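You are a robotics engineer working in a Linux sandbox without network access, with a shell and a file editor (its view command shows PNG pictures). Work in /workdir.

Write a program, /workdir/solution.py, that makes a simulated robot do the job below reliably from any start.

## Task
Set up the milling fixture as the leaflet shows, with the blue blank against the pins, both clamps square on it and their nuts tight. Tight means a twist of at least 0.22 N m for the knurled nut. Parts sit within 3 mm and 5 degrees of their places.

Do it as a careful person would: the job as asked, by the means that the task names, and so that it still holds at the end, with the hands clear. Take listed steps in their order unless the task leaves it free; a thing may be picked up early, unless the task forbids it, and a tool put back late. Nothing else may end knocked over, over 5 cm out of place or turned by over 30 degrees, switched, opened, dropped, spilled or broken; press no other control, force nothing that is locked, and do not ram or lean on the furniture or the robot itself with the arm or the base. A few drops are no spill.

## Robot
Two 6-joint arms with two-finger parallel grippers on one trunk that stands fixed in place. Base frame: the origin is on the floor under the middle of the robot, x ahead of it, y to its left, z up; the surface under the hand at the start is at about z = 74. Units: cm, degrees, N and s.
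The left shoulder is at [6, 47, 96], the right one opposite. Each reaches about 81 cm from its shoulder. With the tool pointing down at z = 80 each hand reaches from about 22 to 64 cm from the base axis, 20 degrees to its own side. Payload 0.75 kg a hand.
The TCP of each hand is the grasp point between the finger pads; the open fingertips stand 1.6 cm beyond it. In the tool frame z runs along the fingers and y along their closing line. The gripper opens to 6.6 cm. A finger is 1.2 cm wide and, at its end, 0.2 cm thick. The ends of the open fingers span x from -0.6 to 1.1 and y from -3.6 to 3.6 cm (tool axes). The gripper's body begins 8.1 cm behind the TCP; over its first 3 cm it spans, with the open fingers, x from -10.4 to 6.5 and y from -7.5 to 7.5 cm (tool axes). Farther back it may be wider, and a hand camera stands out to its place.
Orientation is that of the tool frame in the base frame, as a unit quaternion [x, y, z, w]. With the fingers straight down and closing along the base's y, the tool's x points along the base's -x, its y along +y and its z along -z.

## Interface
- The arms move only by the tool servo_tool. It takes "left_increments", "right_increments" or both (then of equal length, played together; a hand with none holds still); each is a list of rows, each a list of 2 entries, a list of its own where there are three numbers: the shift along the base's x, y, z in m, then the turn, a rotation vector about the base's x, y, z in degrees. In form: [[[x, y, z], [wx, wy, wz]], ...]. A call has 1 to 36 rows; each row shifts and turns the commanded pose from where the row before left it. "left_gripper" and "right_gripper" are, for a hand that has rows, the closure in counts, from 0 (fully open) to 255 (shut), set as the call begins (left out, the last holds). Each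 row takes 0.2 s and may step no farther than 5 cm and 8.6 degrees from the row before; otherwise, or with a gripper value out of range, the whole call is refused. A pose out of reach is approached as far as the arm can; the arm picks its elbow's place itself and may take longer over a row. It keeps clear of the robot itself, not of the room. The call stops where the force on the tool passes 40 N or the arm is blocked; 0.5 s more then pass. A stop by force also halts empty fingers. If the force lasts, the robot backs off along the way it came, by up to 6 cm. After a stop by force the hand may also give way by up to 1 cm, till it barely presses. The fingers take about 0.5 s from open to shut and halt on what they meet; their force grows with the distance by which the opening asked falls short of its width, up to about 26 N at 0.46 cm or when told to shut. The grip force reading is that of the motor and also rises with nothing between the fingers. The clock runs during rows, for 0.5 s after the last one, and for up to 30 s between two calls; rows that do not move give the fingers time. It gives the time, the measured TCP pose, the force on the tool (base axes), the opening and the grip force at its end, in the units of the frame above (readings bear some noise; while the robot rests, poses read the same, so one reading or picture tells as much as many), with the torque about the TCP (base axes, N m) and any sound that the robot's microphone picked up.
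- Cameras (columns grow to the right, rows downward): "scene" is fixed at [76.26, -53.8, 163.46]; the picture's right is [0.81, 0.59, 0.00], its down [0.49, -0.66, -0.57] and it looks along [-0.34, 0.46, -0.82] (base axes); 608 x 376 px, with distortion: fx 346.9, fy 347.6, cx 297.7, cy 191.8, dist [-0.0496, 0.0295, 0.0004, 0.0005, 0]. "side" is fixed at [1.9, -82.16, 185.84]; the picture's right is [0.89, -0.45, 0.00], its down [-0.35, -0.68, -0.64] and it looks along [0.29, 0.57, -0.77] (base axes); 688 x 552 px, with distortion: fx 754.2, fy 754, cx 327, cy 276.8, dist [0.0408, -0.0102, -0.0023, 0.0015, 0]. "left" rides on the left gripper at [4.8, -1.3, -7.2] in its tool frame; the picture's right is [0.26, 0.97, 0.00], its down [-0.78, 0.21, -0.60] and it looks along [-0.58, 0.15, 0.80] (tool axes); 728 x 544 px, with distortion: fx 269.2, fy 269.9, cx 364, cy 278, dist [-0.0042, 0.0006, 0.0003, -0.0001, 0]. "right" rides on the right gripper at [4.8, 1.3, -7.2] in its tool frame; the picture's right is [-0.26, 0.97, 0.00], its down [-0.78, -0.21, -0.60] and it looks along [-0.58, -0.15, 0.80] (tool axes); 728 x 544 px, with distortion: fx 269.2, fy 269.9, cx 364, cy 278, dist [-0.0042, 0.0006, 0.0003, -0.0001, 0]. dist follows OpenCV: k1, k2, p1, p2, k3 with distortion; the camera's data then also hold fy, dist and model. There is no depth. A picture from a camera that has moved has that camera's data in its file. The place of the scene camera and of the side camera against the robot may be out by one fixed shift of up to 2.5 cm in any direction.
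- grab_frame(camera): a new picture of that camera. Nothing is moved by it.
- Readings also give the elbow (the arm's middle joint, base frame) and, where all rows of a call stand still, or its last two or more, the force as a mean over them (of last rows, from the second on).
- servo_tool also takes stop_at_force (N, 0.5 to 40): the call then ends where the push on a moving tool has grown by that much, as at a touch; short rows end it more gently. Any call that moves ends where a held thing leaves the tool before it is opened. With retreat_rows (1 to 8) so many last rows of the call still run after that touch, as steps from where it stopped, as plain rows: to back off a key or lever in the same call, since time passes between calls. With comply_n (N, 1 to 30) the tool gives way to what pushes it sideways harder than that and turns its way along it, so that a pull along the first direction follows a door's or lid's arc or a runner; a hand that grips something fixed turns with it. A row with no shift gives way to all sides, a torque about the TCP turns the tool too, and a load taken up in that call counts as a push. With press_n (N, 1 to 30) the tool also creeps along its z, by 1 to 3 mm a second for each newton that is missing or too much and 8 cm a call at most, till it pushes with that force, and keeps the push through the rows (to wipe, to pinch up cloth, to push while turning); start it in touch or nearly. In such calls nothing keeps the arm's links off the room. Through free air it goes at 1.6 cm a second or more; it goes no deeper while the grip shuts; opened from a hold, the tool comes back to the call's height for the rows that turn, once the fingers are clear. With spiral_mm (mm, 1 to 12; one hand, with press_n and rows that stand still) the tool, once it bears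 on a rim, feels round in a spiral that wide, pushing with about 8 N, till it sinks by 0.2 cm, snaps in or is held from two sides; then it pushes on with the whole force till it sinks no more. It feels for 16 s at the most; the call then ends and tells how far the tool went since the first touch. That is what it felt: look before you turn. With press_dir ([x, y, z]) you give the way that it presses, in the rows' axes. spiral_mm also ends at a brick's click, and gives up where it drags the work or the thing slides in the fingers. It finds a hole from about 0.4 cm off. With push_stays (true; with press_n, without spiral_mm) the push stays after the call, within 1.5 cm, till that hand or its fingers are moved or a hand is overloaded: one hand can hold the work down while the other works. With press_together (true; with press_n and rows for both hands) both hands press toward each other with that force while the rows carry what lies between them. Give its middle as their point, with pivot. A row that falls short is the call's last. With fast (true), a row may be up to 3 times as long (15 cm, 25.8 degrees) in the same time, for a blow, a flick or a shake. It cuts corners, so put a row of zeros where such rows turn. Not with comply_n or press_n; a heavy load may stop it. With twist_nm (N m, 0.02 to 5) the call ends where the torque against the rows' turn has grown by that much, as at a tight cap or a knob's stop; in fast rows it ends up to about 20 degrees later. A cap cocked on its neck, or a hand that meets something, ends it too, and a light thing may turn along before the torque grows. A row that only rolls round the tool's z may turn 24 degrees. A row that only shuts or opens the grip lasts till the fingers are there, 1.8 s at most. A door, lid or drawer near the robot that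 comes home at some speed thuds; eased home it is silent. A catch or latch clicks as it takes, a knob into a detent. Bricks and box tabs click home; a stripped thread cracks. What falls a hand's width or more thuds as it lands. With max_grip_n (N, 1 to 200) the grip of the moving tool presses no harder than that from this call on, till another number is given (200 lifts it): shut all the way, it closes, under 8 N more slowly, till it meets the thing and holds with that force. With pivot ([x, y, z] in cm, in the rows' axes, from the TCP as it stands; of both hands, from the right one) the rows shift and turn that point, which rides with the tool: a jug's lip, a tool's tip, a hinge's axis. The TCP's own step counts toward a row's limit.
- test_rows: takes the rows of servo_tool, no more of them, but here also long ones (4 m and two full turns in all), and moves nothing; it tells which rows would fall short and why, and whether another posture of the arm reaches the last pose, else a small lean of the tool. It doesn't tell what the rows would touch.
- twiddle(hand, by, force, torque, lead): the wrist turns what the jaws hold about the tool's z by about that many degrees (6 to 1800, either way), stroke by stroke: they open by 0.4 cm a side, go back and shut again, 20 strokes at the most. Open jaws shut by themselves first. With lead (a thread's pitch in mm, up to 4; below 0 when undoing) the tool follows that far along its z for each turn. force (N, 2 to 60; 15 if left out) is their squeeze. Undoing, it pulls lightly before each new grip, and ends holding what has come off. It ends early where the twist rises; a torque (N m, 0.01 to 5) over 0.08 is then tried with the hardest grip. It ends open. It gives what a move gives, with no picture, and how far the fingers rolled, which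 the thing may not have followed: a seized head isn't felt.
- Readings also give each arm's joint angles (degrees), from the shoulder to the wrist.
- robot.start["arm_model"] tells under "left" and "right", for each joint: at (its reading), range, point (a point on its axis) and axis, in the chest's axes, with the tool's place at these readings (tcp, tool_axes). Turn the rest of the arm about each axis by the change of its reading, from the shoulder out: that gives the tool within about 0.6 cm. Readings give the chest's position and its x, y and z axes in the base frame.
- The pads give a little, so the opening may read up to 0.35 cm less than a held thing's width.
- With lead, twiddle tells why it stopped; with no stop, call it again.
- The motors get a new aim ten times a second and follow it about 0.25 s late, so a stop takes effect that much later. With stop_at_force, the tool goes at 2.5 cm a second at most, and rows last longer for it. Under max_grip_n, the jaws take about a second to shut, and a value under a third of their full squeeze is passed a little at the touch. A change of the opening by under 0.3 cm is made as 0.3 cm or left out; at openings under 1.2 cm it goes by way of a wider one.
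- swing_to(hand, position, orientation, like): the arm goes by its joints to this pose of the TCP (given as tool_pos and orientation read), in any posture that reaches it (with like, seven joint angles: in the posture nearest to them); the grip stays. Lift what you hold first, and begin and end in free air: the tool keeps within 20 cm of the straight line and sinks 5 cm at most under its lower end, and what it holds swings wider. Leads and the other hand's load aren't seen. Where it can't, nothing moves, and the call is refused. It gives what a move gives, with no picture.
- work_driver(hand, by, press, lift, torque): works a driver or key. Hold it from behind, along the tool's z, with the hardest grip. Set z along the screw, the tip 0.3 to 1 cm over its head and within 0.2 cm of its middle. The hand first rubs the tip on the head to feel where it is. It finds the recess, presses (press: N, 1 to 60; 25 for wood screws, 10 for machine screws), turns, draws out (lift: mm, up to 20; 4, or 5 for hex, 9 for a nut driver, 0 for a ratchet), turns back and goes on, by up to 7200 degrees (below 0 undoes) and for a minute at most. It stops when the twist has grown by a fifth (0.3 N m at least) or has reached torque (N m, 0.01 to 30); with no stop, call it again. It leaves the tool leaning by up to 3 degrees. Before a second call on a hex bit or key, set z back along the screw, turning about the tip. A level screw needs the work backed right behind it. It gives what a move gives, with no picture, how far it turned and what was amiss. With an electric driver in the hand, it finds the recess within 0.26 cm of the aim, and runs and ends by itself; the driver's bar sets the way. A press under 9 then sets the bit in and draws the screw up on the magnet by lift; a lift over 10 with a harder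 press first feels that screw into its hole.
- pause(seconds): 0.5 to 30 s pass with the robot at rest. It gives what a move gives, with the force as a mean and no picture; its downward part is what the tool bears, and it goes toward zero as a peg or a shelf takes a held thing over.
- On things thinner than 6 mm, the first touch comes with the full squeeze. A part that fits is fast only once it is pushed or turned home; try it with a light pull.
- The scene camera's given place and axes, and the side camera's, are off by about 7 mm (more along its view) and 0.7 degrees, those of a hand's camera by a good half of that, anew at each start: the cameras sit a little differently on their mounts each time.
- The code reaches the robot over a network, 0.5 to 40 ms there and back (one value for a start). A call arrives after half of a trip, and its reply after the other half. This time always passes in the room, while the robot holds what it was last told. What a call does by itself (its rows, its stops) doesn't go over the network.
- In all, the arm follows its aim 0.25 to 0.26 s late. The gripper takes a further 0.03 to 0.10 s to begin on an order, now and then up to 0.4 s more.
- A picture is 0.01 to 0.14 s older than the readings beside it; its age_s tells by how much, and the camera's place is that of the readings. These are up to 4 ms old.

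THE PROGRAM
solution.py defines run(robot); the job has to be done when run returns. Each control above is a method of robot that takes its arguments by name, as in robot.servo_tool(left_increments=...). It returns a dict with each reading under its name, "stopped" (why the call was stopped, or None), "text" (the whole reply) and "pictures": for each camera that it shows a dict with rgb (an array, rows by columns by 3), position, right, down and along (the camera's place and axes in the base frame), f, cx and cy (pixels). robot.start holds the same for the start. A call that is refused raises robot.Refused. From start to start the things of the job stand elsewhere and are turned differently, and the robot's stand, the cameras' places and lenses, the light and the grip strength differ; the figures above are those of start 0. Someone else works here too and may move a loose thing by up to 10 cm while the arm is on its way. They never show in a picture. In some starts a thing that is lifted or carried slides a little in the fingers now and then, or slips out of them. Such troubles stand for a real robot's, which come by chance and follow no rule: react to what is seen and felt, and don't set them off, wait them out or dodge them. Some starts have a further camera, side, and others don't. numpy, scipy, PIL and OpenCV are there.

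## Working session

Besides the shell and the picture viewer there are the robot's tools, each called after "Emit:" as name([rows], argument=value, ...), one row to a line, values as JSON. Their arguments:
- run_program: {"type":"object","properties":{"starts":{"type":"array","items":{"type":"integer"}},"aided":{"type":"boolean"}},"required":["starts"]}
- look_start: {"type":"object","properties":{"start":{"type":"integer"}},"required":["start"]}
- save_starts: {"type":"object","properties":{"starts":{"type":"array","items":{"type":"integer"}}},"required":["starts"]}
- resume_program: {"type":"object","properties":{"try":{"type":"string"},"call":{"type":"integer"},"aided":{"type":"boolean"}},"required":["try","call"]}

Start 0 reads:
time: 0.0
left_tool_pos: [34.25, 8.57, 100.51]
left_orientation: [0.002, 1.0, 0.01, -0.007]
left_force: [-0.2, 0.3, 0.0]
left_ft_torque: [-0.01, -0.02, 0.01]
left_width: 6.59
left_gripper_force: 0.0
left_joint angles: [53.7, 25.3, 0.0, 65.0, 0.0, 91.1, 53.4]
left_elbow: [16.79, 32.38, 120.59]
right_tool_pos: [34.43, -23.67, 109.41]
right_orientation: [-0.002, 1.0, -0.006, -0.006]
right_force: [0.5, 0.1, 1.4]
right_ft_torque: [0.0, 0.01, -0.03]
right_width: 6.59
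right_gripper_force: 0.1
right_joint angles: [39.4, 2.7, 0.0, 80.2, 0.0, 98.1, 39.2]
right_elbow: [11.71, -42.31, 125.69]
chest position: [-0.01, 0.01, 96.02]
chest axes: [[1.0, 0.0004, 0.0], [-0.0004, 1.0, 0.0], [0.0, 0.0, 1.0]]
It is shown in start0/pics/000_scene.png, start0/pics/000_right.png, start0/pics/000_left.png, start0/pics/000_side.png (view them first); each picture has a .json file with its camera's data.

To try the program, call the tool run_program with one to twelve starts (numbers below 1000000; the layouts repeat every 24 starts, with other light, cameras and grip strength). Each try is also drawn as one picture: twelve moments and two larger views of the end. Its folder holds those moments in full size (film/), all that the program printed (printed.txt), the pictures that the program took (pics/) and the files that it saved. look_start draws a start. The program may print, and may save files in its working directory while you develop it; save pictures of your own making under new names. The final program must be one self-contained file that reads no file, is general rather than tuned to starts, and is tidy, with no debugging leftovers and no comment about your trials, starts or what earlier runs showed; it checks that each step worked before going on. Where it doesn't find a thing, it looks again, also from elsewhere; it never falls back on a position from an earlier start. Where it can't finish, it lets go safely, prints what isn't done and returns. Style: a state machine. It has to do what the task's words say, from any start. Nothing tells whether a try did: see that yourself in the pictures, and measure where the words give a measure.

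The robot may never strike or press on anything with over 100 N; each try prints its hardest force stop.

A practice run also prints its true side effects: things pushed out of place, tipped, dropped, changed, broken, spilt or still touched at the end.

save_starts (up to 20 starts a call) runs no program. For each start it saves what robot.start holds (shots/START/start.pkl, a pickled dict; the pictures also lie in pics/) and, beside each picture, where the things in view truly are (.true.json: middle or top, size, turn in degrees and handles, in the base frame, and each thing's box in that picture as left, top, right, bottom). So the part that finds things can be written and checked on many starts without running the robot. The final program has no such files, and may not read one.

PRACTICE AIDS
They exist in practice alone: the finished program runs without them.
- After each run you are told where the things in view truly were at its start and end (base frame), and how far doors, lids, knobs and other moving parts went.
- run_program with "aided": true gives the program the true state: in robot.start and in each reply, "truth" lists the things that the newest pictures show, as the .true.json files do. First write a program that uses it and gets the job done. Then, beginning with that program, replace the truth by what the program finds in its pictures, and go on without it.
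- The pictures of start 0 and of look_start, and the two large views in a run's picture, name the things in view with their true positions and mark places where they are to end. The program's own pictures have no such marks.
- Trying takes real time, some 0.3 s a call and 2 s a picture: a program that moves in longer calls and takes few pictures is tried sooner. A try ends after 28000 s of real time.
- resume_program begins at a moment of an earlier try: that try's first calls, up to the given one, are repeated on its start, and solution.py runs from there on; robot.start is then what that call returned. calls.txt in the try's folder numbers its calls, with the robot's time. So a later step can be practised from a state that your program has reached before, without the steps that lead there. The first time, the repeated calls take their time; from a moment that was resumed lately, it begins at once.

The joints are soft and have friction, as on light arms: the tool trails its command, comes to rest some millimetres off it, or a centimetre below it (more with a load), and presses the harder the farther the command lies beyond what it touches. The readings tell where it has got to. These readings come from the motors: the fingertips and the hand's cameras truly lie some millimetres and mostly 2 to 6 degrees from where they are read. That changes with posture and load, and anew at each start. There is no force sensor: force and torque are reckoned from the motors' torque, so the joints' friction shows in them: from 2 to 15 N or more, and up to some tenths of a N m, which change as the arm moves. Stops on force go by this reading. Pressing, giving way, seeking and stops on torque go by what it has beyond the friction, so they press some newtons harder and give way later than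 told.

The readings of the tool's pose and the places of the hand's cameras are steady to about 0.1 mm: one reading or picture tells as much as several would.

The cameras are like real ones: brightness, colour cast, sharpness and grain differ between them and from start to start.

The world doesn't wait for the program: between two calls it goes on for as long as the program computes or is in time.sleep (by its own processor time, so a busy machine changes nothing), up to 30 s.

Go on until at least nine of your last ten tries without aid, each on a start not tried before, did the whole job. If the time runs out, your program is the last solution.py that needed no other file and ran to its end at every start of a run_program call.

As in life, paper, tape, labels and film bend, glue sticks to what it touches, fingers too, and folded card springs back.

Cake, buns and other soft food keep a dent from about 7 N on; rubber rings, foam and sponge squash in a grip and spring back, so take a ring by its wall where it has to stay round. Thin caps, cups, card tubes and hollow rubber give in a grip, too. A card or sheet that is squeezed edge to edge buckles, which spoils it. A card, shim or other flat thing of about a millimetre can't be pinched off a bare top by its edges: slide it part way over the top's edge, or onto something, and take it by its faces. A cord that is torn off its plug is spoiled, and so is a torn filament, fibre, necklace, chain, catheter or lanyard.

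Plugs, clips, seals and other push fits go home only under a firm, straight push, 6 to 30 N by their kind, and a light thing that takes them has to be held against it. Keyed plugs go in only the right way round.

```bash
cd /workdir; ls -laR . | head -50; for f in start0/pics/*.json; do echo $f; cat $f; echo; done; nproc; free -g; python3 -c "import cv2, scipy, numpy, sys; print(cv2.__version__, scipy.__version__, numpy.__version__, sys.version)"
```

```text
.:
total 16
drwxr-xr-x  4 agent agent 4096 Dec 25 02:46 .
drwxr-xr-x 22 root  root  4096 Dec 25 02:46 ..
drwxr-xr-x  2 agent agent 4096 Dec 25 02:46 pics
drwxr-xr-x  3 agent agent 4096 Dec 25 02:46 start0

./pics:
total 8
drwxr-xr-x 2 agent agent 4096 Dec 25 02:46 .
drwxr-xr-x 4 agent agent 4096 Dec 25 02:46 ..

./start0:
total 12
drwxr-xr-x 3 agent agent 4096 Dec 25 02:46 .
drwxr-xr-x 4 agent agent 4096 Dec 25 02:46 ..
drwxr-xr-x 2 agent agent 4096 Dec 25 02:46 pics

./start0/pics:
total 1924
drwxr-xr-x 2 agent agent   4096 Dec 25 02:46 .
drwxr-xr-x 3 agent agent   4096 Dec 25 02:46 ..
-rw-r--r-- 1 agent agent    272 Jan  1  1970 000_left.json
-rw-r--r-- 1 agent agent 508932 Jan  1  1970 000_left.png
-rw-r--r-- 1 agent agent    276 Jan  1  1970 000_right.json
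-rw-r--r-- 1 agent agent 486108 Jan  1  1970 000_right.png
-rw-r--r-- 1 agent agent    272 Jan  1  1970 000_scene.json
-rw-r--r-- 1 agent agent 364545 Jan  1  1970 000_scene.png
-rw-r--r-- 1 agent agent    273 Jan  1  1970 000_side.json
-rw-r--r-- 1 agent agent 577296 Jan  1  1970 000_side.png
start0/pics/000_left.json
{"position": [29.53, 7.17, 107.71], "right": [-0.253, 0.9672, 0.0214], "down": [0.7853, 0.1924, 0.5885], "along": [0.565, 0.1658, -0.8082], "f": 269.2, "cx": 364.0, "cy": 278.0, "fy": 269.9, "dist": [-0.0042, 0.0006, 0.0003, -0.0001, 0], "model": "radial", "age_s": 0.082}
start0/pics/000_right.json
{"position": [29.66, -22.29, 116.66], "right": [0.2524, 0.9675, -0.0159], "down": [0.7847, -0.1951, 0.5884], "along": [0.5661, -0.161, -0.8084], "f": 269.2, "cx": 364.0, "cy": 278.0, "fy": 269.9, "dist": [-0.0042, 0.0006, 0.0003, -0.0001, 0], "model": "radial", "age_s": 0.09}
start0/pics/000_scene.json
{"position": [76.26, -53.8, 163.46], "right": [0.8055, 0.5926, 0.0], "down": [0.4875, -0.6627, -0.5685], "along": [-0.3369, 0.458, -0.8227], "f": 346.9, "cx": 297.7, "cy": 191.8, "fy": 347.6, "dist": [-0.0496, 0.0295, 0.0004, 0.0005, 0], "model": "radial", "age_s": 0.106}
start0/pics/000_side.json
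{"position": [1.9, -82.16, 185.84], "right": [0.8909, -0.4542, 0.0], "down": [-0.3479, -0.6823, -0.643], "along": [0.2921, 0.5729, -0.7658], "f": 754.2, "cx": 327.0, "cy": 276.8, "fy": 754.0, "dist": [0.0408, -0.0102, -0.0023, 0.0015, 0], "model": "radial", "age_s": 0.105}
2
               total        used        free      shared  buff/cache   available
Mem:               3           0           3           0           0           3
Swap:              0           0           0
4.12.0 1.16.1 2.3.5 3.13.15 (main, Aug  5 2026, 12:25:43) [GCC 15.3.0]
```

View /workdir/start0/pics/000_scene.png

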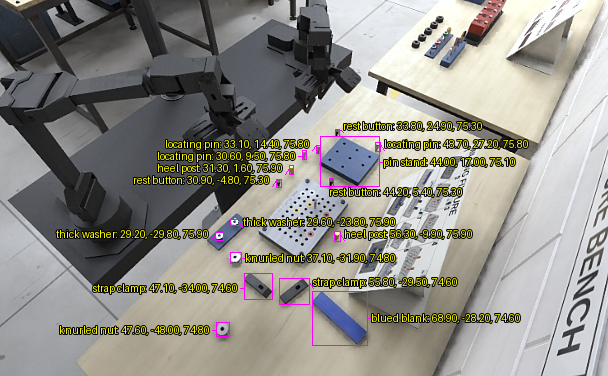

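View /workdir/start0/pics/000_right.png

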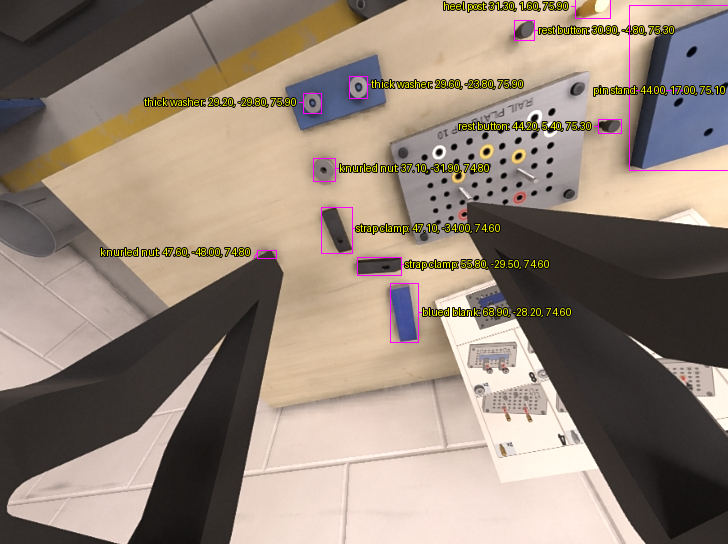

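View /workdir/start0/pics/000_left.png

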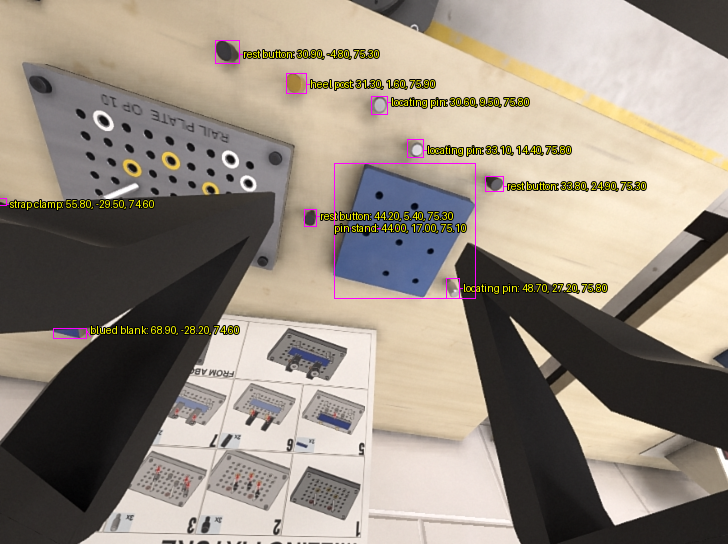

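View /workdir/start0/pics/000_side.png

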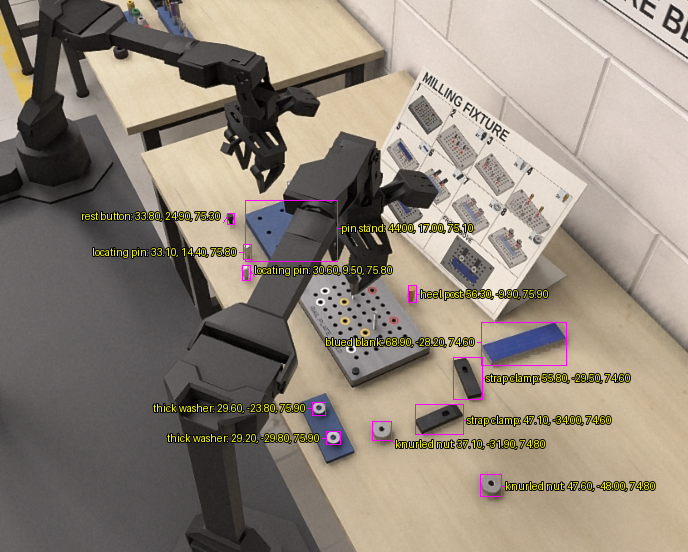

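Emit:
save_starts(starts=[0,1,2,3,4,5,6,7,8,9,10,11])

```text
shots/0: start.pkl, pics/000_scene.true.json, pics/000_right.true.json, pics/000_left.true.json, pics/000_side.true.json
shots/1: start.pkl, pics/000_scene.true.json, pics/000_right.true.json, pics/000_left.true.json, pics/000_side.true.json
shots/2: start.pkl, pics/000_scene.true.json, pics/000_right.true.json, pics/000_left.true.json, pics/000_side.true.json
shots/3: start.pkl, pics/000_scene.true.json, pics/000_right.true.json, pics/000_left.true.json, pics/000_side.true.json
shots/4: start.pkl, pics/000_scene.true.json, pics/000_right.true.json, pics/000_left.true.json, pics/000_side.true.json
shots/5: start.pkl, pics/000_scene.true.json, pics/000_right.true.json, pics/000_left.true.json, pics/000_side.true.json
shots/6: start.pkl, pics/000_scene.true.json, pics/000_right.true.json, pics/000_left.true.json, pics/000_side.true.json
shots/7: start.pkl, pics/000_scene.true.json, pics/000_right.true.json, pics/000_left.true.json, pics/000_side.true.json
shots/8: start.pkl, pics/000_scene.true.json, pics/000_right.true.json, pics/000_left.true.json, pics/000_side.true.json
shots/9: start.pkl, pics/000_scene.true.json, pics/000_right.true.json, pics/000_left.true.json, pics/000_side.true.json
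shots/10: start.pkl, pics/000_scene.true.json, pics/000_right.true.json, pics/000_left.true.json, pics/000_side.true.json
shots/11: start.pkl, pics/000_scene.true.json, pics/000_right.true.json, pics/000_left.true.json, pics/000_side.true.json
```

Emit:
look_start(start=1)

```text
time: 0.0
left_tool_pos: [35.88, 21.46, 103.3]
left_orientation: [0.002, 1.0, 0.008, -0.008]
left_force: [-0.5, 0.7, 1.0]
left_ft_torque: [-0.03, 0.0, 0.01]
left_width: 6.59
left_gripper_force: 0.0
left_joint angles: [40.5, 7.5, 0.0, 85.8, 0.0, 88.1, 40.3]
left_elbow: [13.41, 40.6, 124.99]
right_tool_pos: [34.2, -8.4, 100.63]
right_orientation: [-0.003, 1.0, -0.01, -0.006]
right_force: [-0.8, 1.0, -0.1]
right_ft_torque: [0.0, 0.0, -0.01]
right_width: 6.59
right_gripper_force: 0.0
right_joint angles: [53.9, 25.4, 0.0, 64.5, 0.0, 91.4, 53.5]
right_elbow: [16.8, -32.32, 120.5]
chest position: [-0.0, 0.01, 95.99]
chest axes: [[1.0, 0.0, 0.0], [0.0, 1.0, 0.0], [0.0, 0.0, 1.0]]
pictures: runs/002_start1/pics/000_scene.png, runs/002_start1/pics/000_right.png, runs/002_start1/pics/000_left.png, runs/002_start1/pics/000_side.png
```

```bash
cd /workdir; ls shots/0 shots/0/pics; cat shots/0/pics/000_scene.true.json; echo; python3 -c "
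import pickle
d=pickle.load(open('shots/0/start.pkl','rb'))
for k,v in d.items():
    if k=='pictures':
        for c,p in v.items(): print(c,{a:(b if a!='rgb' else b.shape) for a,b in p.items()})
    else: print(k,':',v)
"
```

```text
shots/0:
pics
start.pkl

shots/0/pics:
000_left.json
000_left.png
000_left.true.json
000_right.json
000_right.png
000_right.true.json
000_scene.json
000_scene.png
000_scene.true.json
000_side.json
000_side.png
000_side.true.json
{"time_s": 0.0, "things": [{"name": "rest button", "centre": [33.8, 24.9, 75.3], "size": [1.4, 1.4, 2.6], "yaw": 109.0, "tilt": 0, "foot_top_z": [74.0, 76.6], "box": [335, 129, 339, 136]}, {"name": "rest button", "centre": [44.2, 5.4, 75.3], "size": [1.4, 1.4, 2.6], "yaw": -99.0, "tilt": 0, "foot_top_z": [74.0, 76.6], "box": [329, 178, 333, 186]}, {"name": "rest button", "centre": [30.9, -4.8, 75.3], "size": [1.4, 1.4, 2.6], "yaw": -134.0, "tilt": 0, "foot_top_z": [74.0, 76.6], "box": [276, 179, 281, 187]}, {"name": "locating pin", "centre": [48.7, 27.2, 75.8], "size": [1.4, 1.4, 3.6], "yaw": 154.0, "tilt": 0, "foot_top_z": [74.0, 77.6], "box": [375, 142, 380, 151]}, {"name": "locating pin", "centre": [30.6, 9.5, 75.8], "size": [1.4, 1.4, 3.6], "yaw": 146.0, "tilt": 0, "foot_top_z": [74.0, 77.6], "box": [302, 150, 306, 159]}, {"name": "locating pin", "centre": [33.1, 14.4, 75.8], "size": [1.4, 1.4, 3.6], "yaw": 162.0, "tilt": 0, "foot_top_z": [74.0, 77.6], "box": [316, 145, 320, 153]}, {"name": "heel post", "centre": [56.3, -9.9, 75.9], "size": [1.4, 1.4, 3.8], "yaw": 8.0, "tilt": 0, "foot_top_z": [74.0, 77.8], "box": [334, 231, 340, 241]}, {"name": "heel post", "centre": [31.3, 1.6, 75.9], "size": [1.4, 1.4, 3.8], "yaw": 142.0, "tilt": 0, "foot_top_z": [74.0, 77.8], "box": [289, 165, 293, 174]}, {"name": "blued blank",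 "centre": [68.9, -28.2, 74.6], "size": [15.0, 3.8, 1.2], "yaw": 173.0, "tilt": 0, "foot_top_z": [74.0, 75.2], "box": [312, 291, 367, 345]}, {"name": "strap clamp", "centre": [55.8, -29.5, 74.6], "size": [2.4, 8.0, 1.2], "yaw": 166.0, "tilt": 0, "foot_top_z": [74.0, 75.2], "box": [279, 278, 309, 304]}, {"name": "thick washer", "centre": [29.6, -23.8, 75.9], "size": [2.2, 2.2, 0.4], "yaw": -94.0, "tilt": 0, "foot_top_z": [75.7, 76.1], "box": [230, 219, 239, 225]}, {"name": "strap clamp", "centre": [47.1, -34.0, 74.6], "size": [2.4, 8.0, 1.2], "yaw": 88.0, "tilt": 0, "foot_top_z": [74.0, 75.2], "box": [244, 273, 272, 299]}, {"name": "thick washer", "centre": [29.2, -29.8, 75.9], "size": [2.2, 2.2, 0.4], "yaw": -94.0, "tilt": 0, "foot_top_z": [75.7, 76.1], "box": [215, 232, 223, 240]}, {"name": "knurled nut", "centre": [37.1, -31.9, 74.8], "size": [3.0, 3.0, 1.7], "yaw": -145.0, "tilt": 0, "foot_top_z": [74.0, 75.7], "box": [230, 252, 241, 263]}, {"name": "knurled nut", "centre": [47.6, -48.0, 74.8], "size": [3.0, 3.0, 1.7], "yaw": -4.0, "tilt": 0, "foot_top_z": [74.0, 75.7], "box": [216, 322, 229, 336]}, {"name": "pin stand", "centre": [44.0, 17.0, 75.1], "size": [14.0, 15.0, 2.2], "yaw": -90.0, "tilt": 0, "foot_top_z": [74.0, 76.2], "box": [320, 136, 379, 186]}]}
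stopped : None
text : time: 0.0
left_tool_pos: [34.25, 8.57, 100.51]
left_orientation: [0.002, 1.0, 0.01, -0.007]
left_force: [-0.2, 0.3, 0.0]
left_ft_torque: [-0.01, -0.02, 0.01]
left_width: 6.59
left_gripper_force: 0.0
left_joint angles: [53.7, 25.3, 0.0, 65.0, 0.0, 91.1, 53.4]
left_elbow: [16.79, 32.38, 120.59]
right_tool_pos: [34.43, -23.67, 109.41]
right_orientation: [-0.002, 1.0, -0.006, -0.006]
right_force: [0.5, 0.1, 1.4]
right_ft_torque: [0.0, 0.01, -0.03]
right_width: 6.59
right_gripper_force: 0.1
right_joint angles: [39.4, 2.7, 0.0, 80.2, 0.0, 98.1, 39.2]
right_elbow: [11.71, -42.31, 125.69]
chest position: [-0.01, 0.01, 96.02]
chest axes: [[1.0, 0.0004, 0.0], [-0.0004, 1.0, 0.0], [0.0, 0.0, 1.0]]
time : 0.0
left_tool_pos : [34.25, 8.57, 100.51]
left_orientation : [0.002, 1.0, 0.01, -0.007]
left_force : [-0.2, 0.3, 0.0]
left_ft_torque : [-0.01, -0.02, 0.01]
left_width : 6.59
left_gripper_force : 0.0
left_joint angles : [53.7, 25.3, 0.0, 65.0, 0.0, 91.1, 53.4]
left_elbow : [16.79, 32.38, 120.59]
right_tool_pos : [34.43, -23.67, 109.41]
right_orientation : [-0.002, 1.0, -0.006, -0.006]
right_force : [0.5, 0.1, 1.4]
right_ft_torque : [0.0, 0.01, -0.03]
right_width : 6.59
right_gripper_force : 0.1
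right_joint angles : [39.4, 2.7, 0.0, 80.2, 0.0, 98.1, 39.2]
right_elbow : [11.71, -42.31, 125.69]
chest position : [-0.01, 0.01, 96.02]
chest axes : [[1.0, 0.0004, 0.0], [-0.0004, 1.0, 0.0], [0.0, 0.0, 1.0]]
scene {'position': array([ 76.26, -53.8 , 163.46]), 'right': array([0.8055, 0.5926, 0.    ]), 'down': array([ 0.4875, -0.6627, -0.5685]), 'along': array([-0.3369,  0.458 , -0.8227]), 'f': 346.9, 'cx': 297.7, 'cy': 191.8, 'fy': 347.6, 'dist': array([-0.0496,  0.0295,  0.0004,  0.0005,  0.    ]), 'model': 'radial', 'age_s': 0.106, 'rgb': (376, 608, 3)}
right {'position': array([ 29.66, -22.29, 116.66]), 'right': array([ 0.2524,  0.9675, -0.0159]), 'down': array([ 0.7847, -0.1951,  0.5884]), 'along': array([ 0.5661, -0.161 , -0.8084]), 'f': 269.2, 'cx': 364.0, 'cy': 278.0, 'fy': 269.9, 'dist': array([-0.0042,  0.0006,  0.0003, -0.0001,  0.    ]), 'model': 'radial', 'age_s': 0.09, 'rgb': (544, 728, 3)}
left {'position': array([ 29.53,   7.17, 107.71]), 'right': array([-0.253 ,  0.9672,  0.0214]), 'down': array([0.7853, 0.1924, 0.5885]), 'along': array([ 0.565 ,  0.1658, -0.8082]), 'f': 269.2, 'cx': 364.0, 'cy': 278.0, 'fy': 269.9, 'dist': array([-0.0042,  0.0006,  0.0003, -0.0001,  0.    ]), 'model': 'radial', 'age_s': 0.082, 'rgb': (544, 728, 3)}
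side {'position': array([  1.9 , -82.16, 185.84]), 'right': array([ 0.8909, -0.4542,  0.    ]), 'down': array([-0.3479, -0.6823, -0.643 ]), 'along': array([ 0.2921,  0.5729, -0.7658]), 'f': 754.2, 'cx': 327.0, 'cy': 276.8, 'fy': 754.0, 'dist': array([ 0.0408, -0.0102, -0.0023,  0.0015,  0.    ]), 'model': 'radial', 'age_s': 0.105, 'rgb': (552, 688, 3)}
arm_model : {'left': {'at': [53.68, 25.26, 0.01, 65.0, 0.02, 91.13, 53.42], 'range': [[-175.0, 175.0], [-104.0, 70.0], [0.0, 0.0], [2.0, 178.0], [-175.0, 175.0], [-105.0, 126.0], [-175.0, 175.0]], 'point': [[6.0, 47.0, -4.8], [6.0, 47.0, 0.0], [6.0, 47.0, 0.0], [16.77, 32.35, 24.59], [28.61, 16.23, 24.5], [34.54, 8.17, 24.45], [34.38, 8.38, 13.98]], 'axis': [[0.0, 0.0, -1.0], [0.8058, 0.5922, 0.0], [0.0, 0.0, 0.0], [0.8058, 0.5922, 0.0], [-0.5922, 0.8058, 0.0046], [0.8058, 0.5922, -0.0004], [0.0147, -0.0194, 0.9997]], 'slides': [False, False, False, False, False, False, False], 'tcp': [34.25, 8.56, 4.49], 'tool_axes': [[-0.9999, 0.0037, 0.014], [0.0039, 0.9998, 0.0193], [-0.0139, 0.0194, -0.9997]]}, 'right': {'at': [39.39, 2.68, 0.0, 80.24, -0.01, 98.1, 39.21], 'range': [[-175.0, 175.0], [-104.0, 70.0], [0.0, 0.0], [2.0, 178.0], [-175.0, 175.0], [-105.0, 126.0], [-175.0, 175.0]], 'point': [[6.0, -47.0, -4.81], [6.0, -47.0, 0.0], [6.0, -47.0, 0.0], [11.68, -42.34, 29.69], [27.02, -29.74, 32.15], [34.69, -23.44, 33.39], [34.54, -23.56, 22.91]], 'axis': [[0.0, 0.0, 1.0], [-0.6346, 0.7728, 0.0], [0.0, 0.0, 0.0], [-0.6346, 0.7728, 0.0], [0.7669, 0.6298, 0.1233], [-0.6346, 0.7728, -0.0002], [-0.0136, -0.0114, -0.9998]], 'slides': [False, False, False, False, False, False, False], 'tcp': [34.42, -23.67, 13.42], 'tool_axes': [[-0.9999, -0.0023, 0.0129], [-0.0024, 0.9999, -0.0114], [-0.0128, -0.0114, -0.9999]]}}
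```

View /workdir/runs/002_start1/pics/000_side.png

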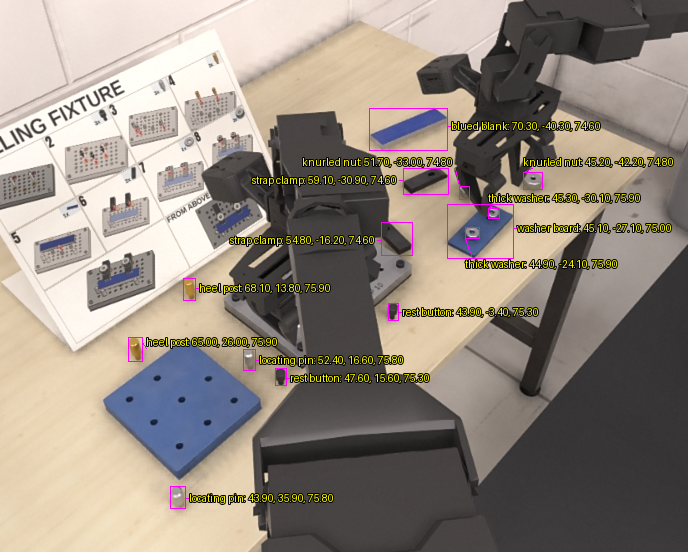

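```bash
cd /workdir; mkdir -p dev; cat > dev/summ.py <<'E'
import json,glob,sys,pickle
for s in map(int,sys.argv[1:]):
    th={}
    for f in glob.glob(f'shots/{s}/pics/*.true.json'):
        for t in json.load(open(f))['things']:
            th[(t['name'],tuple(t['centre']))]=t
    d=pickle.load(open(f'shots/{s}/start.pkl','rb'))
    print('==',s,list(d['pictures']),d['pictures']['scene']['position'],d['pictures']['scene']['rgb'].shape, d['pictures']['left']['rgb'].shape, d['pictures']['left']['f'])
    g={}
    for (n,c),t in sorted(th.items()):
        g.setdefault((n,tuple(t['size'])),[]).append('(%.0f,%.0f,%.1f|%d)'%(c[0],c[1],t['foot_top_z'][0],t['yaw']))
    print('; '.join(f"{n[0].split()[-1]}{list(n[1]) } "+''.join(v) for n,v in g.items()))
E
python3 dev/summ.py 1 2 3 4 5 6
python3 -c "
import cv2,numpy as np
ims=[cv2.resize(cv2.imread(f'shots/{s}/pics/000_scene.png'),(608,376)) for s in range(12)]
cv2.imwrite('dev/m.png',np.vstack([np.hstack(ims[i*3:i*3+3]) for i in range(4)]))"
```

```text
== 1 ['scene', 'right', 'left', 'side'] [ 84.39  56.63 155.5 ] (376, 608, 3) (544, 728, 3) 269.2
blank[15.0, 3.8, 1.2] (70,-40,74.0|76); post[1.4, 1.4, 3.8] (65,26,74.0|-45)(68,14,74.0|102); nut[3.0, 3.0, 1.7] (45,-42,74.0|112)(52,-33,74.0|-16); pin[1.4, 1.4, 3.6] (41,18,74.0|178)(44,36,74.0|137)(52,17,74.0|46); button[1.4, 1.4, 2.6] (44,-3,74.0|7)(44,4,74.0|-64)(48,16,74.0|-57); clamp[2.4, 8.0, 1.2] (55,-16,74.0|75)(59,-31,74.0|-13); washer[2.2, 2.2, 0.4] (45,-24,75.7|-86)(45,-30,75.7|-86); board[12.0, 5.0, 2.0] (45,-27,74.0|-86)
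== 2 ['scene', 'right', 'left', 'side'] [ 79.29  47.95 163.12] (376, 608, 3) (544, 728, 3) 269.2
blank[15.0, 3.8, 1.2] (62,-2,74.0|-97); post[1.4, 1.4, 3.8] (27,27,74.0|-66)(57,21,74.0|119); nut[3.0, 3.0, 1.7] (44,-31,74.0|-166)(60,-24,74.0|-79); pin[1.4, 1.4, 3.6] (29,23,74.0|28)(30,16,74.0|169)(30,37,74.0|-133); stand[14.0, 15.0, 2.2] (44,37,74.0|-90); button[1.4, 1.4, 2.6] (33,53,74.0|5)(34,17,74.0|-41)(52,26,74.0|14); clamp[2.4, 8.0, 1.2] (47,-9,74.0|19)(55,-20,74.0|-9); washer[2.2, 2.2, 0.4] (31,-16,75.7|-56)(34,-21,75.7|-56)
== 3 ['scene', 'right', 'left', 'side'] [ 77.97  57.58 151.65] (376, 608, 3) (544, 728, 3) 269.2
blank[15.0, 3.8, 1.2] (60,-21,74.0|-162); post[1.4, 1.4, 3.8] (32,24,74.0|-135)(56,21,74.0|-37); nut[3.0, 3.0, 1.7] (43,-35,74.0|-151)(46,-25,74.0|75); pin[1.4, 1.4, 3.6] (30,37,73.7|-106)(42,38,74.8|-105)(54,45,74.0|129); button[1.4, 1.4, 2.6] (29,4,74.0|-70)(32,12,74.0|59)(54,32,74.0|-118); clamp[2.4, 8.0, 1.2] (45,-14,74.0|-111)(51,-8,74.0|-86); washer[2.2, 2.2, 0.4] (34,-23,75.7|-104)(36,-18,75.7|-104); board[12.0, 5.0, 2.0] (35,-20,74.0|-104)
== 4 ['scene', 'right', 'left', 'side'] [ 75.65  85.09 177.52] (376, 608, 3) (544, 728, 3) 269.2
blank[15.0, 3.8, 1.2] (64,-19,74.0|74); post[1.4, 1.4, 3.8] (34,30,74.0|-85)(38,-1,74.0|49); nut[3.0, 3.0, 1.7] (46,-36,74.0|-150)(56,-37,74.0|-152); pin[1.4, 1.4, 3.6] (39,29,74.0|84)(42,16,74.0|126)(57,17,74.0|-119); stand[14.0, 15.0, 2.2] (49,27,74.0|-90); button[1.4, 1.4, 2.6] (39,37,74.0|110)(43,40,74.0|-101)(65,28,74.0|104); clamp[2.4, 8.0, 1.2] (45,-17,74.0|72)(54,-26,74.0|-179); washer[2.2, 2.2, 0.4] (36,-32,75.7|-120)(38,-26,75.7|-120)
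== 5 ['scene', 'right', 'left', 'side'] [ 69.27  62.57 150.19] (376, 608, 3) (544, 728, 3) 269.2
blank[15.0, 3.8, 1.2] (61,-15,74.0|119); post[1.4, 1.4, 3.8] (33,36,74.0|-76)(54,23,74.0|124); nut[3.0, 3.0, 1.7] (46,-23,74.0|-119)(48,-32,74.0|-80); pin[1.4, 1.4, 3.6] (30,23,74.0|-179)(44,37,74.8|-90)(56,29,74.0|-157); button[1.4, 1.4, 2.6] (55,33,74.0|-153)(60,19,74.0|62)(64,18,74.0|-66); clamp[2.4, 8.0, 1.2] (44,-17,74.0|-109)(45,-8,74.0|79); washer[2.2, 2.2, 0.4] (33,-21,75.7|-104)(35,-16,75.7|-104); board[12.0, 5.0, 2.0] (34,-18,74.0|-104)
== 6 ['scene', 'right', 'left', 'side'] [ 78.64  70.6  182.82] (376, 608, 3) (544, 728, 3) 269.2
blank[15.0, 3.8, 1.2] (68,-28,74.0|-7); post[1.4, 1.4, 3.8] (53,7,74.0|-71)(58,-3,74.0|-11); nut[3.0, 3.0, 1.7] (37,-50,74.0|-121)(63,-49,74.0|72); pin[1.4, 1.4, 3.6] (30,17,74.0|-23)(39,7,74.0|169)(45,29,74.0|-171); stand[14.0, 15.0, 2.2] (44,17,74.0|-90); button[1.4, 1.4, 2.6] (33,16,74.0|149)(42,-2,75.0|-127)(57,-17,73.8|-101); clamp[2.4, 8.0, 1.2] (47,-41,74.0|45)(49,-29,74.0|153); washer[2.2, 2.2, 0.4] (37,-41,75.7|-103)(38,-35,75.7|-103)
```

View /workdir/dev/m.png

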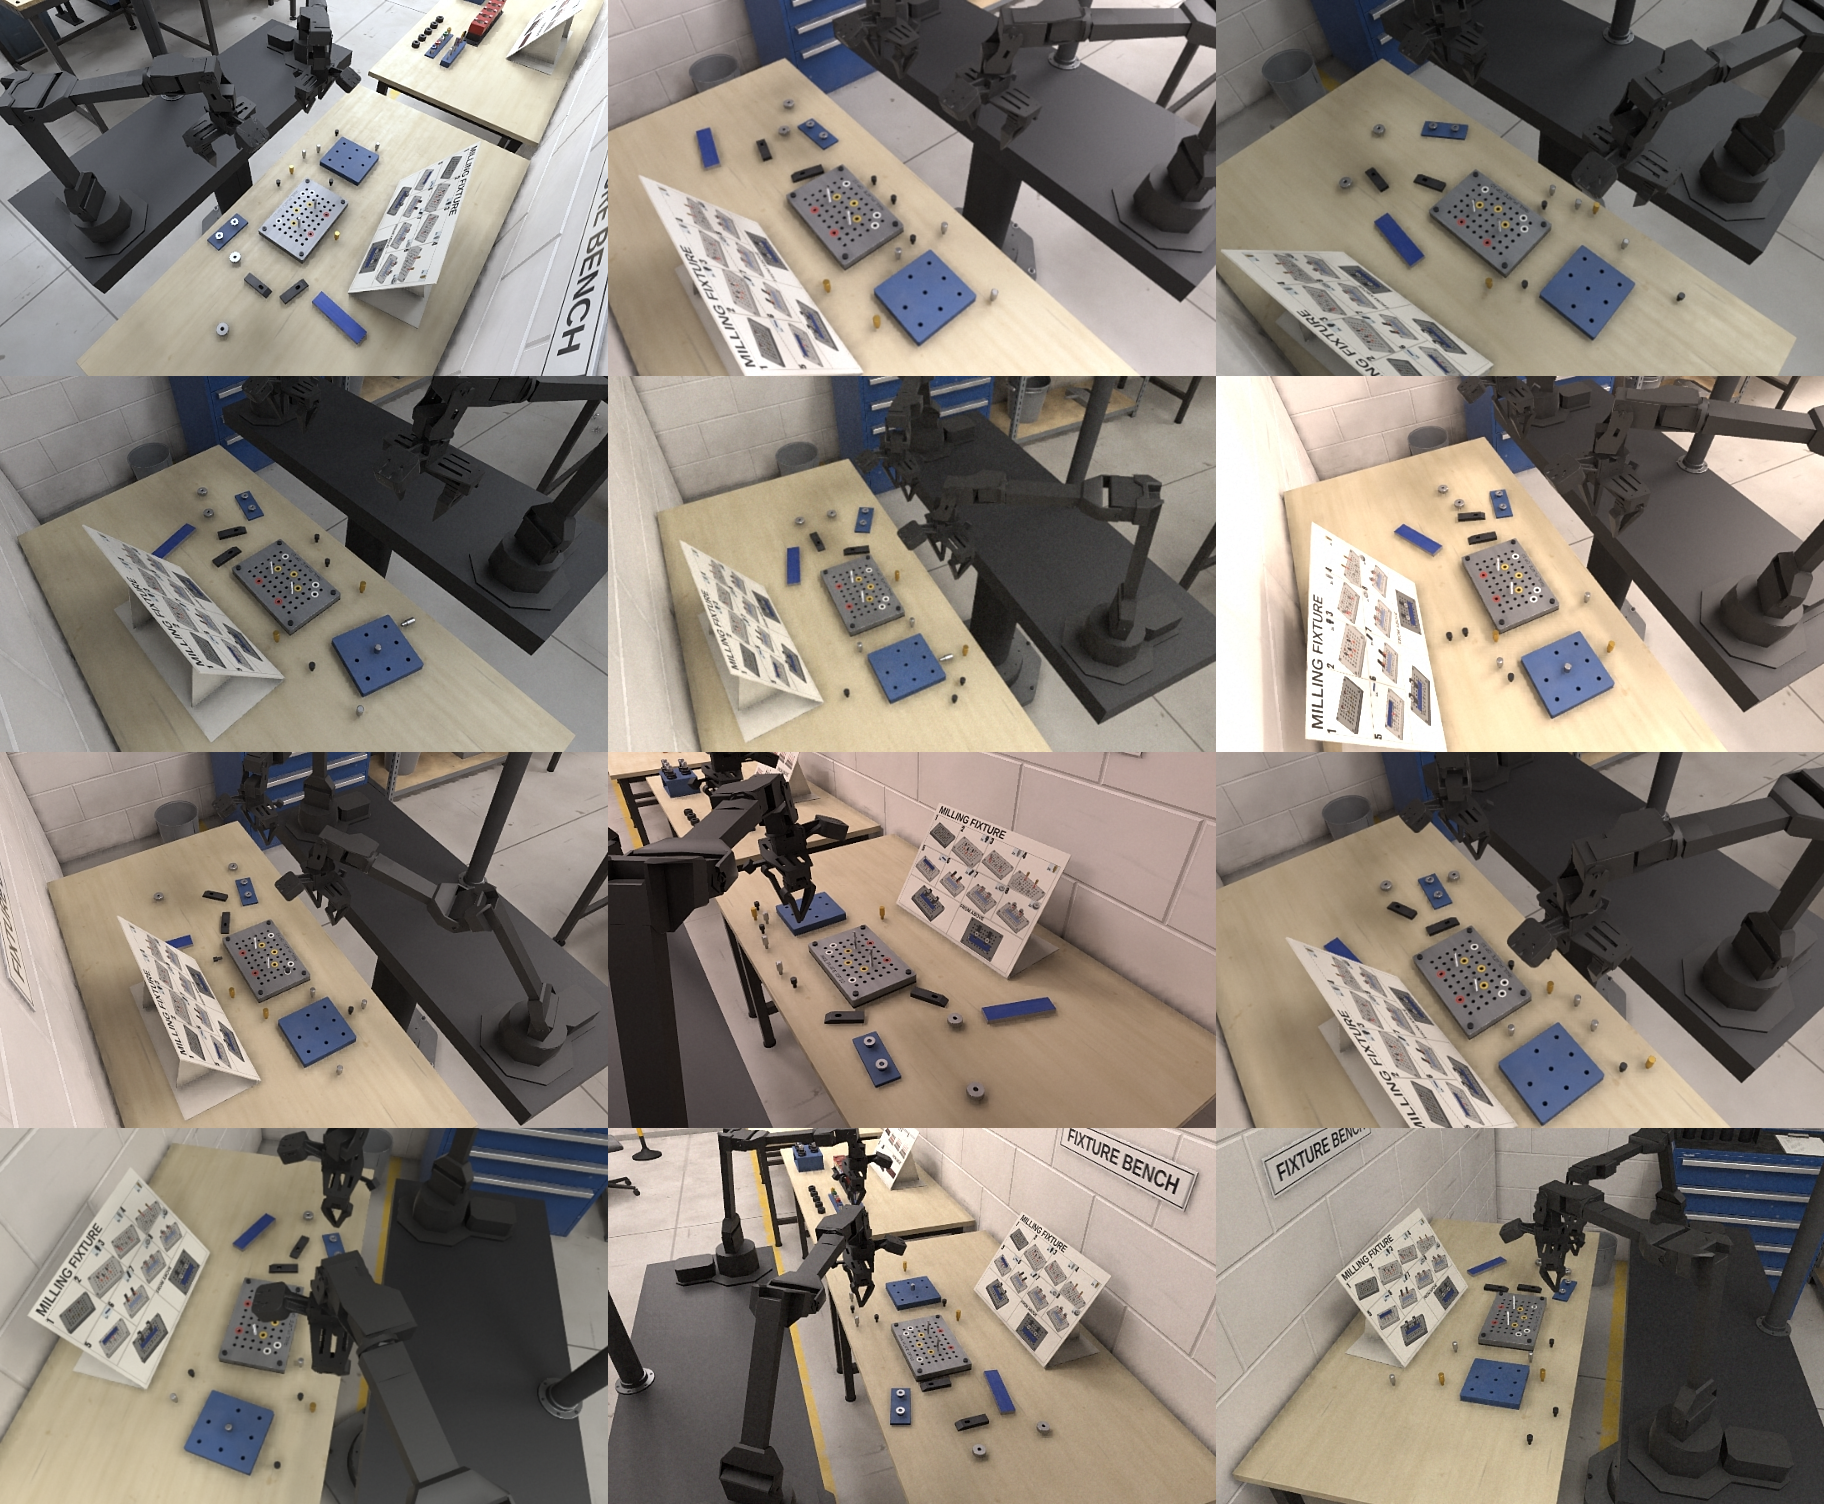

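Emit:
save_starts(starts=[12,13,14,15,16,17,18,19,20,21,22,23,24,27,28,30,48,51])

```text
shots/12: start.pkl, pics/000_scene.true.json, pics/000_right.true.json, pics/000_left.true.json, pics/000_side.true.json
shots/13: start.pkl, pics/000_scene.true.json, pics/000_right.true.json, pics/000_left.true.json, pics/000_side.true.json
shots/14: start.pkl, pics/000_scene.true.json, pics/000_right.true.json, pics/000_left.true.json, pics/000_side.true.json
shots/15: start.pkl, pics/000_scene.true.json, pics/000_right.true.json, pics/000_left.true.json, pics/000_side.true.json
shots/16: start.pkl, pics/000_scene.true.json, pics/000_right.true.json, pics/000_left.true.json, pics/000_side.true.json
shots/17: start.pkl, pics/000_scene.true.json, pics/000_right.true.json, pics/000_left.true.json, pics/000_side.true.json
shots/18: start.pkl, pics/000_scene.true.json, pics/000_right.true.json, pics/000_left.true.json, pics/000_side.true.json
shots/19: start.pkl, pics/000_scene.true.json, pics/000_right.true.json, pics/000_left.true.json, pics/000_side.true.json
shots/20: start.pkl, pics/000_scene.true.json, pics/000_right.true.json, pics/000_left.true.json, pics/000_side.true.json
shots/21: start.pkl, pics/000_scene.true.json, pics/000_right.true.json, pics/000_left.true.json, pics/000_side.true.json
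shots/22: start.pkl, pics/000_scene.true.json, pics/000_right.true.json, pics/000_left.true.json, pics/000_side.true.json
shots/23: start.pkl, pics/000_scene.true.json, pics/000_right.true.json, pics/000_left.true.json, pics/000_side.true.json
shots/24: start.pkl, pics/000_scene.true.json, pics/000_right.true.json, pics/000_left.true.json, pics/000_side.true.json
shots/27: start.pkl, pics/000_scene.true.json, pics/000_right.true.json, pics/000_left.true.json, pics/000_side.true.json
shots/28: start.pkl, pics/000_scene.true.json, pics/000_right.true.json, pics/000_left.true.json, pics/000_side.true.json
shots/30: start.pkl, pics/000_scene.true.json, pics/000_right.true.json, pics/000_left.true.json, pics/000_side.true.json
shots/48: start.pkl, pics/000_scene.true.json, pics/000_right.true.json, pics/000_left.true.json, pics/000_side.true.json
shots/51: start.pkl, pics/000_scene.true.json, pics/000_right.true.json, pics/000_left.true.json, pics/000_side.true.json
```

```bash
cd /workdir; cat > dev/summ2.py <<'E'
import json,glob,sys,pickle,collections
for s in sorted(int(x.split('/')[1]) for x in glob.glob('shots/*')):
    th={}
    for f in glob.glob(f'shots/{s}/pics/*.true.json'):
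        for t in json.load(open(f))['things']:
            th[(t['name'],tuple(t['centre']))]=t
    d=pickle.load(open(f'shots/{s}/start.pkl','rb'))
    c=collections.Counter(k[0].split()[-1] for k in th)
    odd=[(t['name'].split()[-1],t['centre'],t['tilt'],t['yaw'],t['foot_top_z']) for t in th.values() if t['tilt']>3 or (abs(t['foot_top_z'][0]-74)>.05 and 'washer' not in t['name'])]
    print(s,len(d['pictures']),''.join(str(c[k]) for k in 'button pin post blank clamp washer nut'.split()),[k for k in c if k not in 'button pin post blank clamp washer nut stand board'.split()],odd)
E
python3 dev/summ2.py
```

```text
0 4 3321222 [] []
1 4 3321222 [] []
2 4 3321222 [] []
3 4 3321222 [] [('pin', [41.5, 38.0, 76.6], 0, -105.0, [74.8, 78.4]), ('pin', [29.9, 37.2, 74.7], 90, -106.0, [73.7, 75.7])]
4 4 3321222 [] [('pin', [38.7, 28.8, 74.7], 90, 84.0, [74.0, 75.5])]
5 4 3321222 [] [('pin', [44.0, 37.0, 76.6], 0, -90.0, [74.8, 78.4])]
6 4 3321222 [] [('button', [42.0, -2.0, 76.3], 0, -127.0, [75.0, 77.6]), ('button', [56.6, -16.9, 74.7], 90, -101.0, [73.8, 75.5])]
7 4 3321222 [] []
8 4 3321222 [] []
9 4 3321222 [] [('pin', [45.4, 17.8, 76.6], 0, -98.0, [74.8, 78.4])]
10 4 3321222 [] [('pin', [59.4, 27.9, 76.6], 0, -90.0, [74.8, 78.4])]
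11 4 3321222 [] []
12 4 3321222 [] [('pin', [43.9, 31.2, 76.6], 0, -92.0, [74.8, 78.4])]
13 4 3321222 [] []
14 4 3321222 [] []
15 4 3321222 [] [('pin', [34.9, 21.1, 76.6], 0, -107.0, [74.8, 78.4])]
16 4 3321222 [] [('pin', [37.9, 43.7, 76.6], 0, -115.0, [74.8, 78.4]), ('pin', [26.7, 45.3, 74.7], 90, -112.0, [73.8, 75.5])]
17 4 3321222 [] []
18 4 3321222 [] [('pin', [46.6, 15.6, 76.6], 0, -92.0, [74.8, 78.4]), ('pin', [46.4, 11.1, 76.6], 0, -92.0, [74.8, 78.4])]
19 4 3321222 [] [('pin', [49.0, 22.5, 76.6], 0, -90.0, [74.8, 78.4])]
20 4 3321222 [] [('button', [48.1, 11.2, 74.7], 90, -75.0, [73.8, 75.5]), ('pin', [38.2, 11.5, 76.6], 0, -75.0, [74.8, 78.4]), ('pin', [28.7, 4.5, 74.7], 90, 106.0, [73.8, 75.5])]
21 4 3321222 [] []
22 4 3321222 [] [('button', [39.4, 2.0, 74.7], 90, -86.0, [73.7, 75.7])]
23 4 3321222 [] [('pin', [56.8, 40.7, 76.6], 0, -98.0, [74.8, 78.4]), ('pin', [56.1, 36.3, 76.6], 0, -98.0, [74.8, 78.4])]
24 4 3321222 [] []
27 4 3321222 [] [('pin', [41.5, 38.0, 76.6], 0, -105.0, [74.8, 78.4]), ('pin', [29.9, 37.1, 74.7], 90, -106.0, [73.7, 75.7])]
28 4 3321222 [] [('pin', [38.7, 28.8, 74.7], 90, 84.0, [74.0, 75.5])]
30 4 3321222 [] [('button', [42.0, -2.0, 76.3], 0, -127.0, [75.0, 77.6]), ('button', [56.6, -16.8, 74.7], 90, -101.0, [73.8, 75.5])]
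48 4 3321222 [] []
51 4 3321222 [] [('pin', [41.5, 38.0, 76.6], 0, -105.0, [74.8, 78.4]), ('pin', [29.9, 37.1, 74.7], 90, -106.0, [73.7, 75.7])]
```

```bash
cd /workdir; cat > dev/base.py <<'E'
import numpy as np, time, pickle, cv2
from scipy.spatial.transform import Rotation as Rot
DOWN=np.array([[-1.,0,0],[0,1,0],[0,0,-1]])
def Rz(a): return Rot.from_euler('z',a,degrees=True).as_matrix()
def Ry(a): return Rot.from_euler('y',a,degrees=True).as_matrix()
def Rx(a): return Rot.from_euler('x',a,degrees=True).as_matrix()
class B:
    def __init__(s,robot):
        s.r=robot; s.last=robot.start; s.log=[]
        s.cmd={h:s.pose(h) for h in ('left','right')}
    def pose(s,h):
        return np.array(s.last[h+'_tool_pos'],float),Rot.from_quat(s.last[h+'_orientation']).as_matrix()
    def go(s,h,p,R=None,step=3.0,astep=7.0,hold=0,**kw):
        p0,R0=s.cmd[h]; p=np.array(p,float); R=R0 if R is None else R
        w=Rot.from_matrix(R@R0.T).as_rotvec(degrees=True); d=p-p0
        n=int(max(1,np.ceil(np.linalg.norm(d)/step),np.ceil(np.linalg.norm(w)/astep)))
        rows=[[list(d/n/100),list(w/n)]]*n+[[[0,0,0],[0,0,0]]]*hold
        if 'grip' in kw: kw[h+'_gripper']=kw.pop('grip')
        while rows:
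            t=time.time()
            s.last=s.r.servo_tool(**{h+'_increments':rows[:36]},**kw); rows=rows[36:]
        s.cmd[h]=(p,R)
        q,Q=s.pose(h)
        print(h,'to',p.round(2),'err',(q-p).round(2),Rot.from_matrix(Q@R.T).as_rotvec(degrees=True).round(1),'F',s.last[h+'_force'],'w',s.last[h+'_width'],s.last['stopped'],'t',s.last['time'],'real %.1f'%(time.time()-t),list(s.last['pictures']))
    def shot(s,cam,name):
        t=time.time()
        r=s.r.grab_frame(camera=cam); p=r['pictures'][cam]
        cv2.imwrite(name+'.png',p['rgb'][...,::-1])
        d={k:v for k,v in r.items() if k!='pictures'}; d['pic']=dict(p); d['last']={k:v for k,v in s.last.items() if k!='pictures'}
        pickle.dump(d,open(name+'.pkl','wb'))
        print('shot',name,'real %.1f'%(time.time()-t))
        return r
E
cat dev/base.py > solution.py; cat >> solution.py <<'E'
def run(robot):
    b=B(robot)
    b.go('right',[34,-35,100],DOWN)
    print(b.last['text']); print(b.last.keys())
    b.go('left',[52,-4,98],Rz(-10)@Ry(-15)@DOWN)
    r=b.shot('left','leaf1'); print(r.keys(), r['text'])
    b.go('left',[57,-10,98],Rz(-10)@Ry(-25)@DOWN); b.shot('left','leaf2')
    b.go('left',[58,6,98],Rz(-10)@Ry(-25)@DOWN); b.shot('left','leaf3')
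    b.go('left',[55,-10,88],Rz(-10)@Ry(-25)@DOWN); b.shot('left','leaf4')
    b.go('left',[55,3,88],Rz(-10)@Ry(-25)@DOWN); b.shot('left','leaf5')
    b.go('left',[42,-8,90],Rz(-10)@DOWN); b.shot('left','plate1')
    b.go('left',[44,-8,84],Rz(-10)@DOWN); b.shot('left','plate2')
    b.go('left',[31,-2,84],DOWN); b.shot('left','parts0')
    b.go('left',[29,1,79],DOWN); b.shot('left','parts1')
    b.go('left',[28,8,80],DOWN); b.shot('left','parts2')
    b.go('left',[30,20,95],DOWN)
    b.go('right',[30,-27,81],DOWN); b.shot('right','parts3')
    b.go('right',[45,-32,81],DOWN); b.shot('right','parts4')
    b.go('right',[45,-32,81],DOWN,grip=255,hold=4); b.shot('right','parts5')
    b.go('right',[45,-32,95],DOWN)
E
```

```text
(no output)
```

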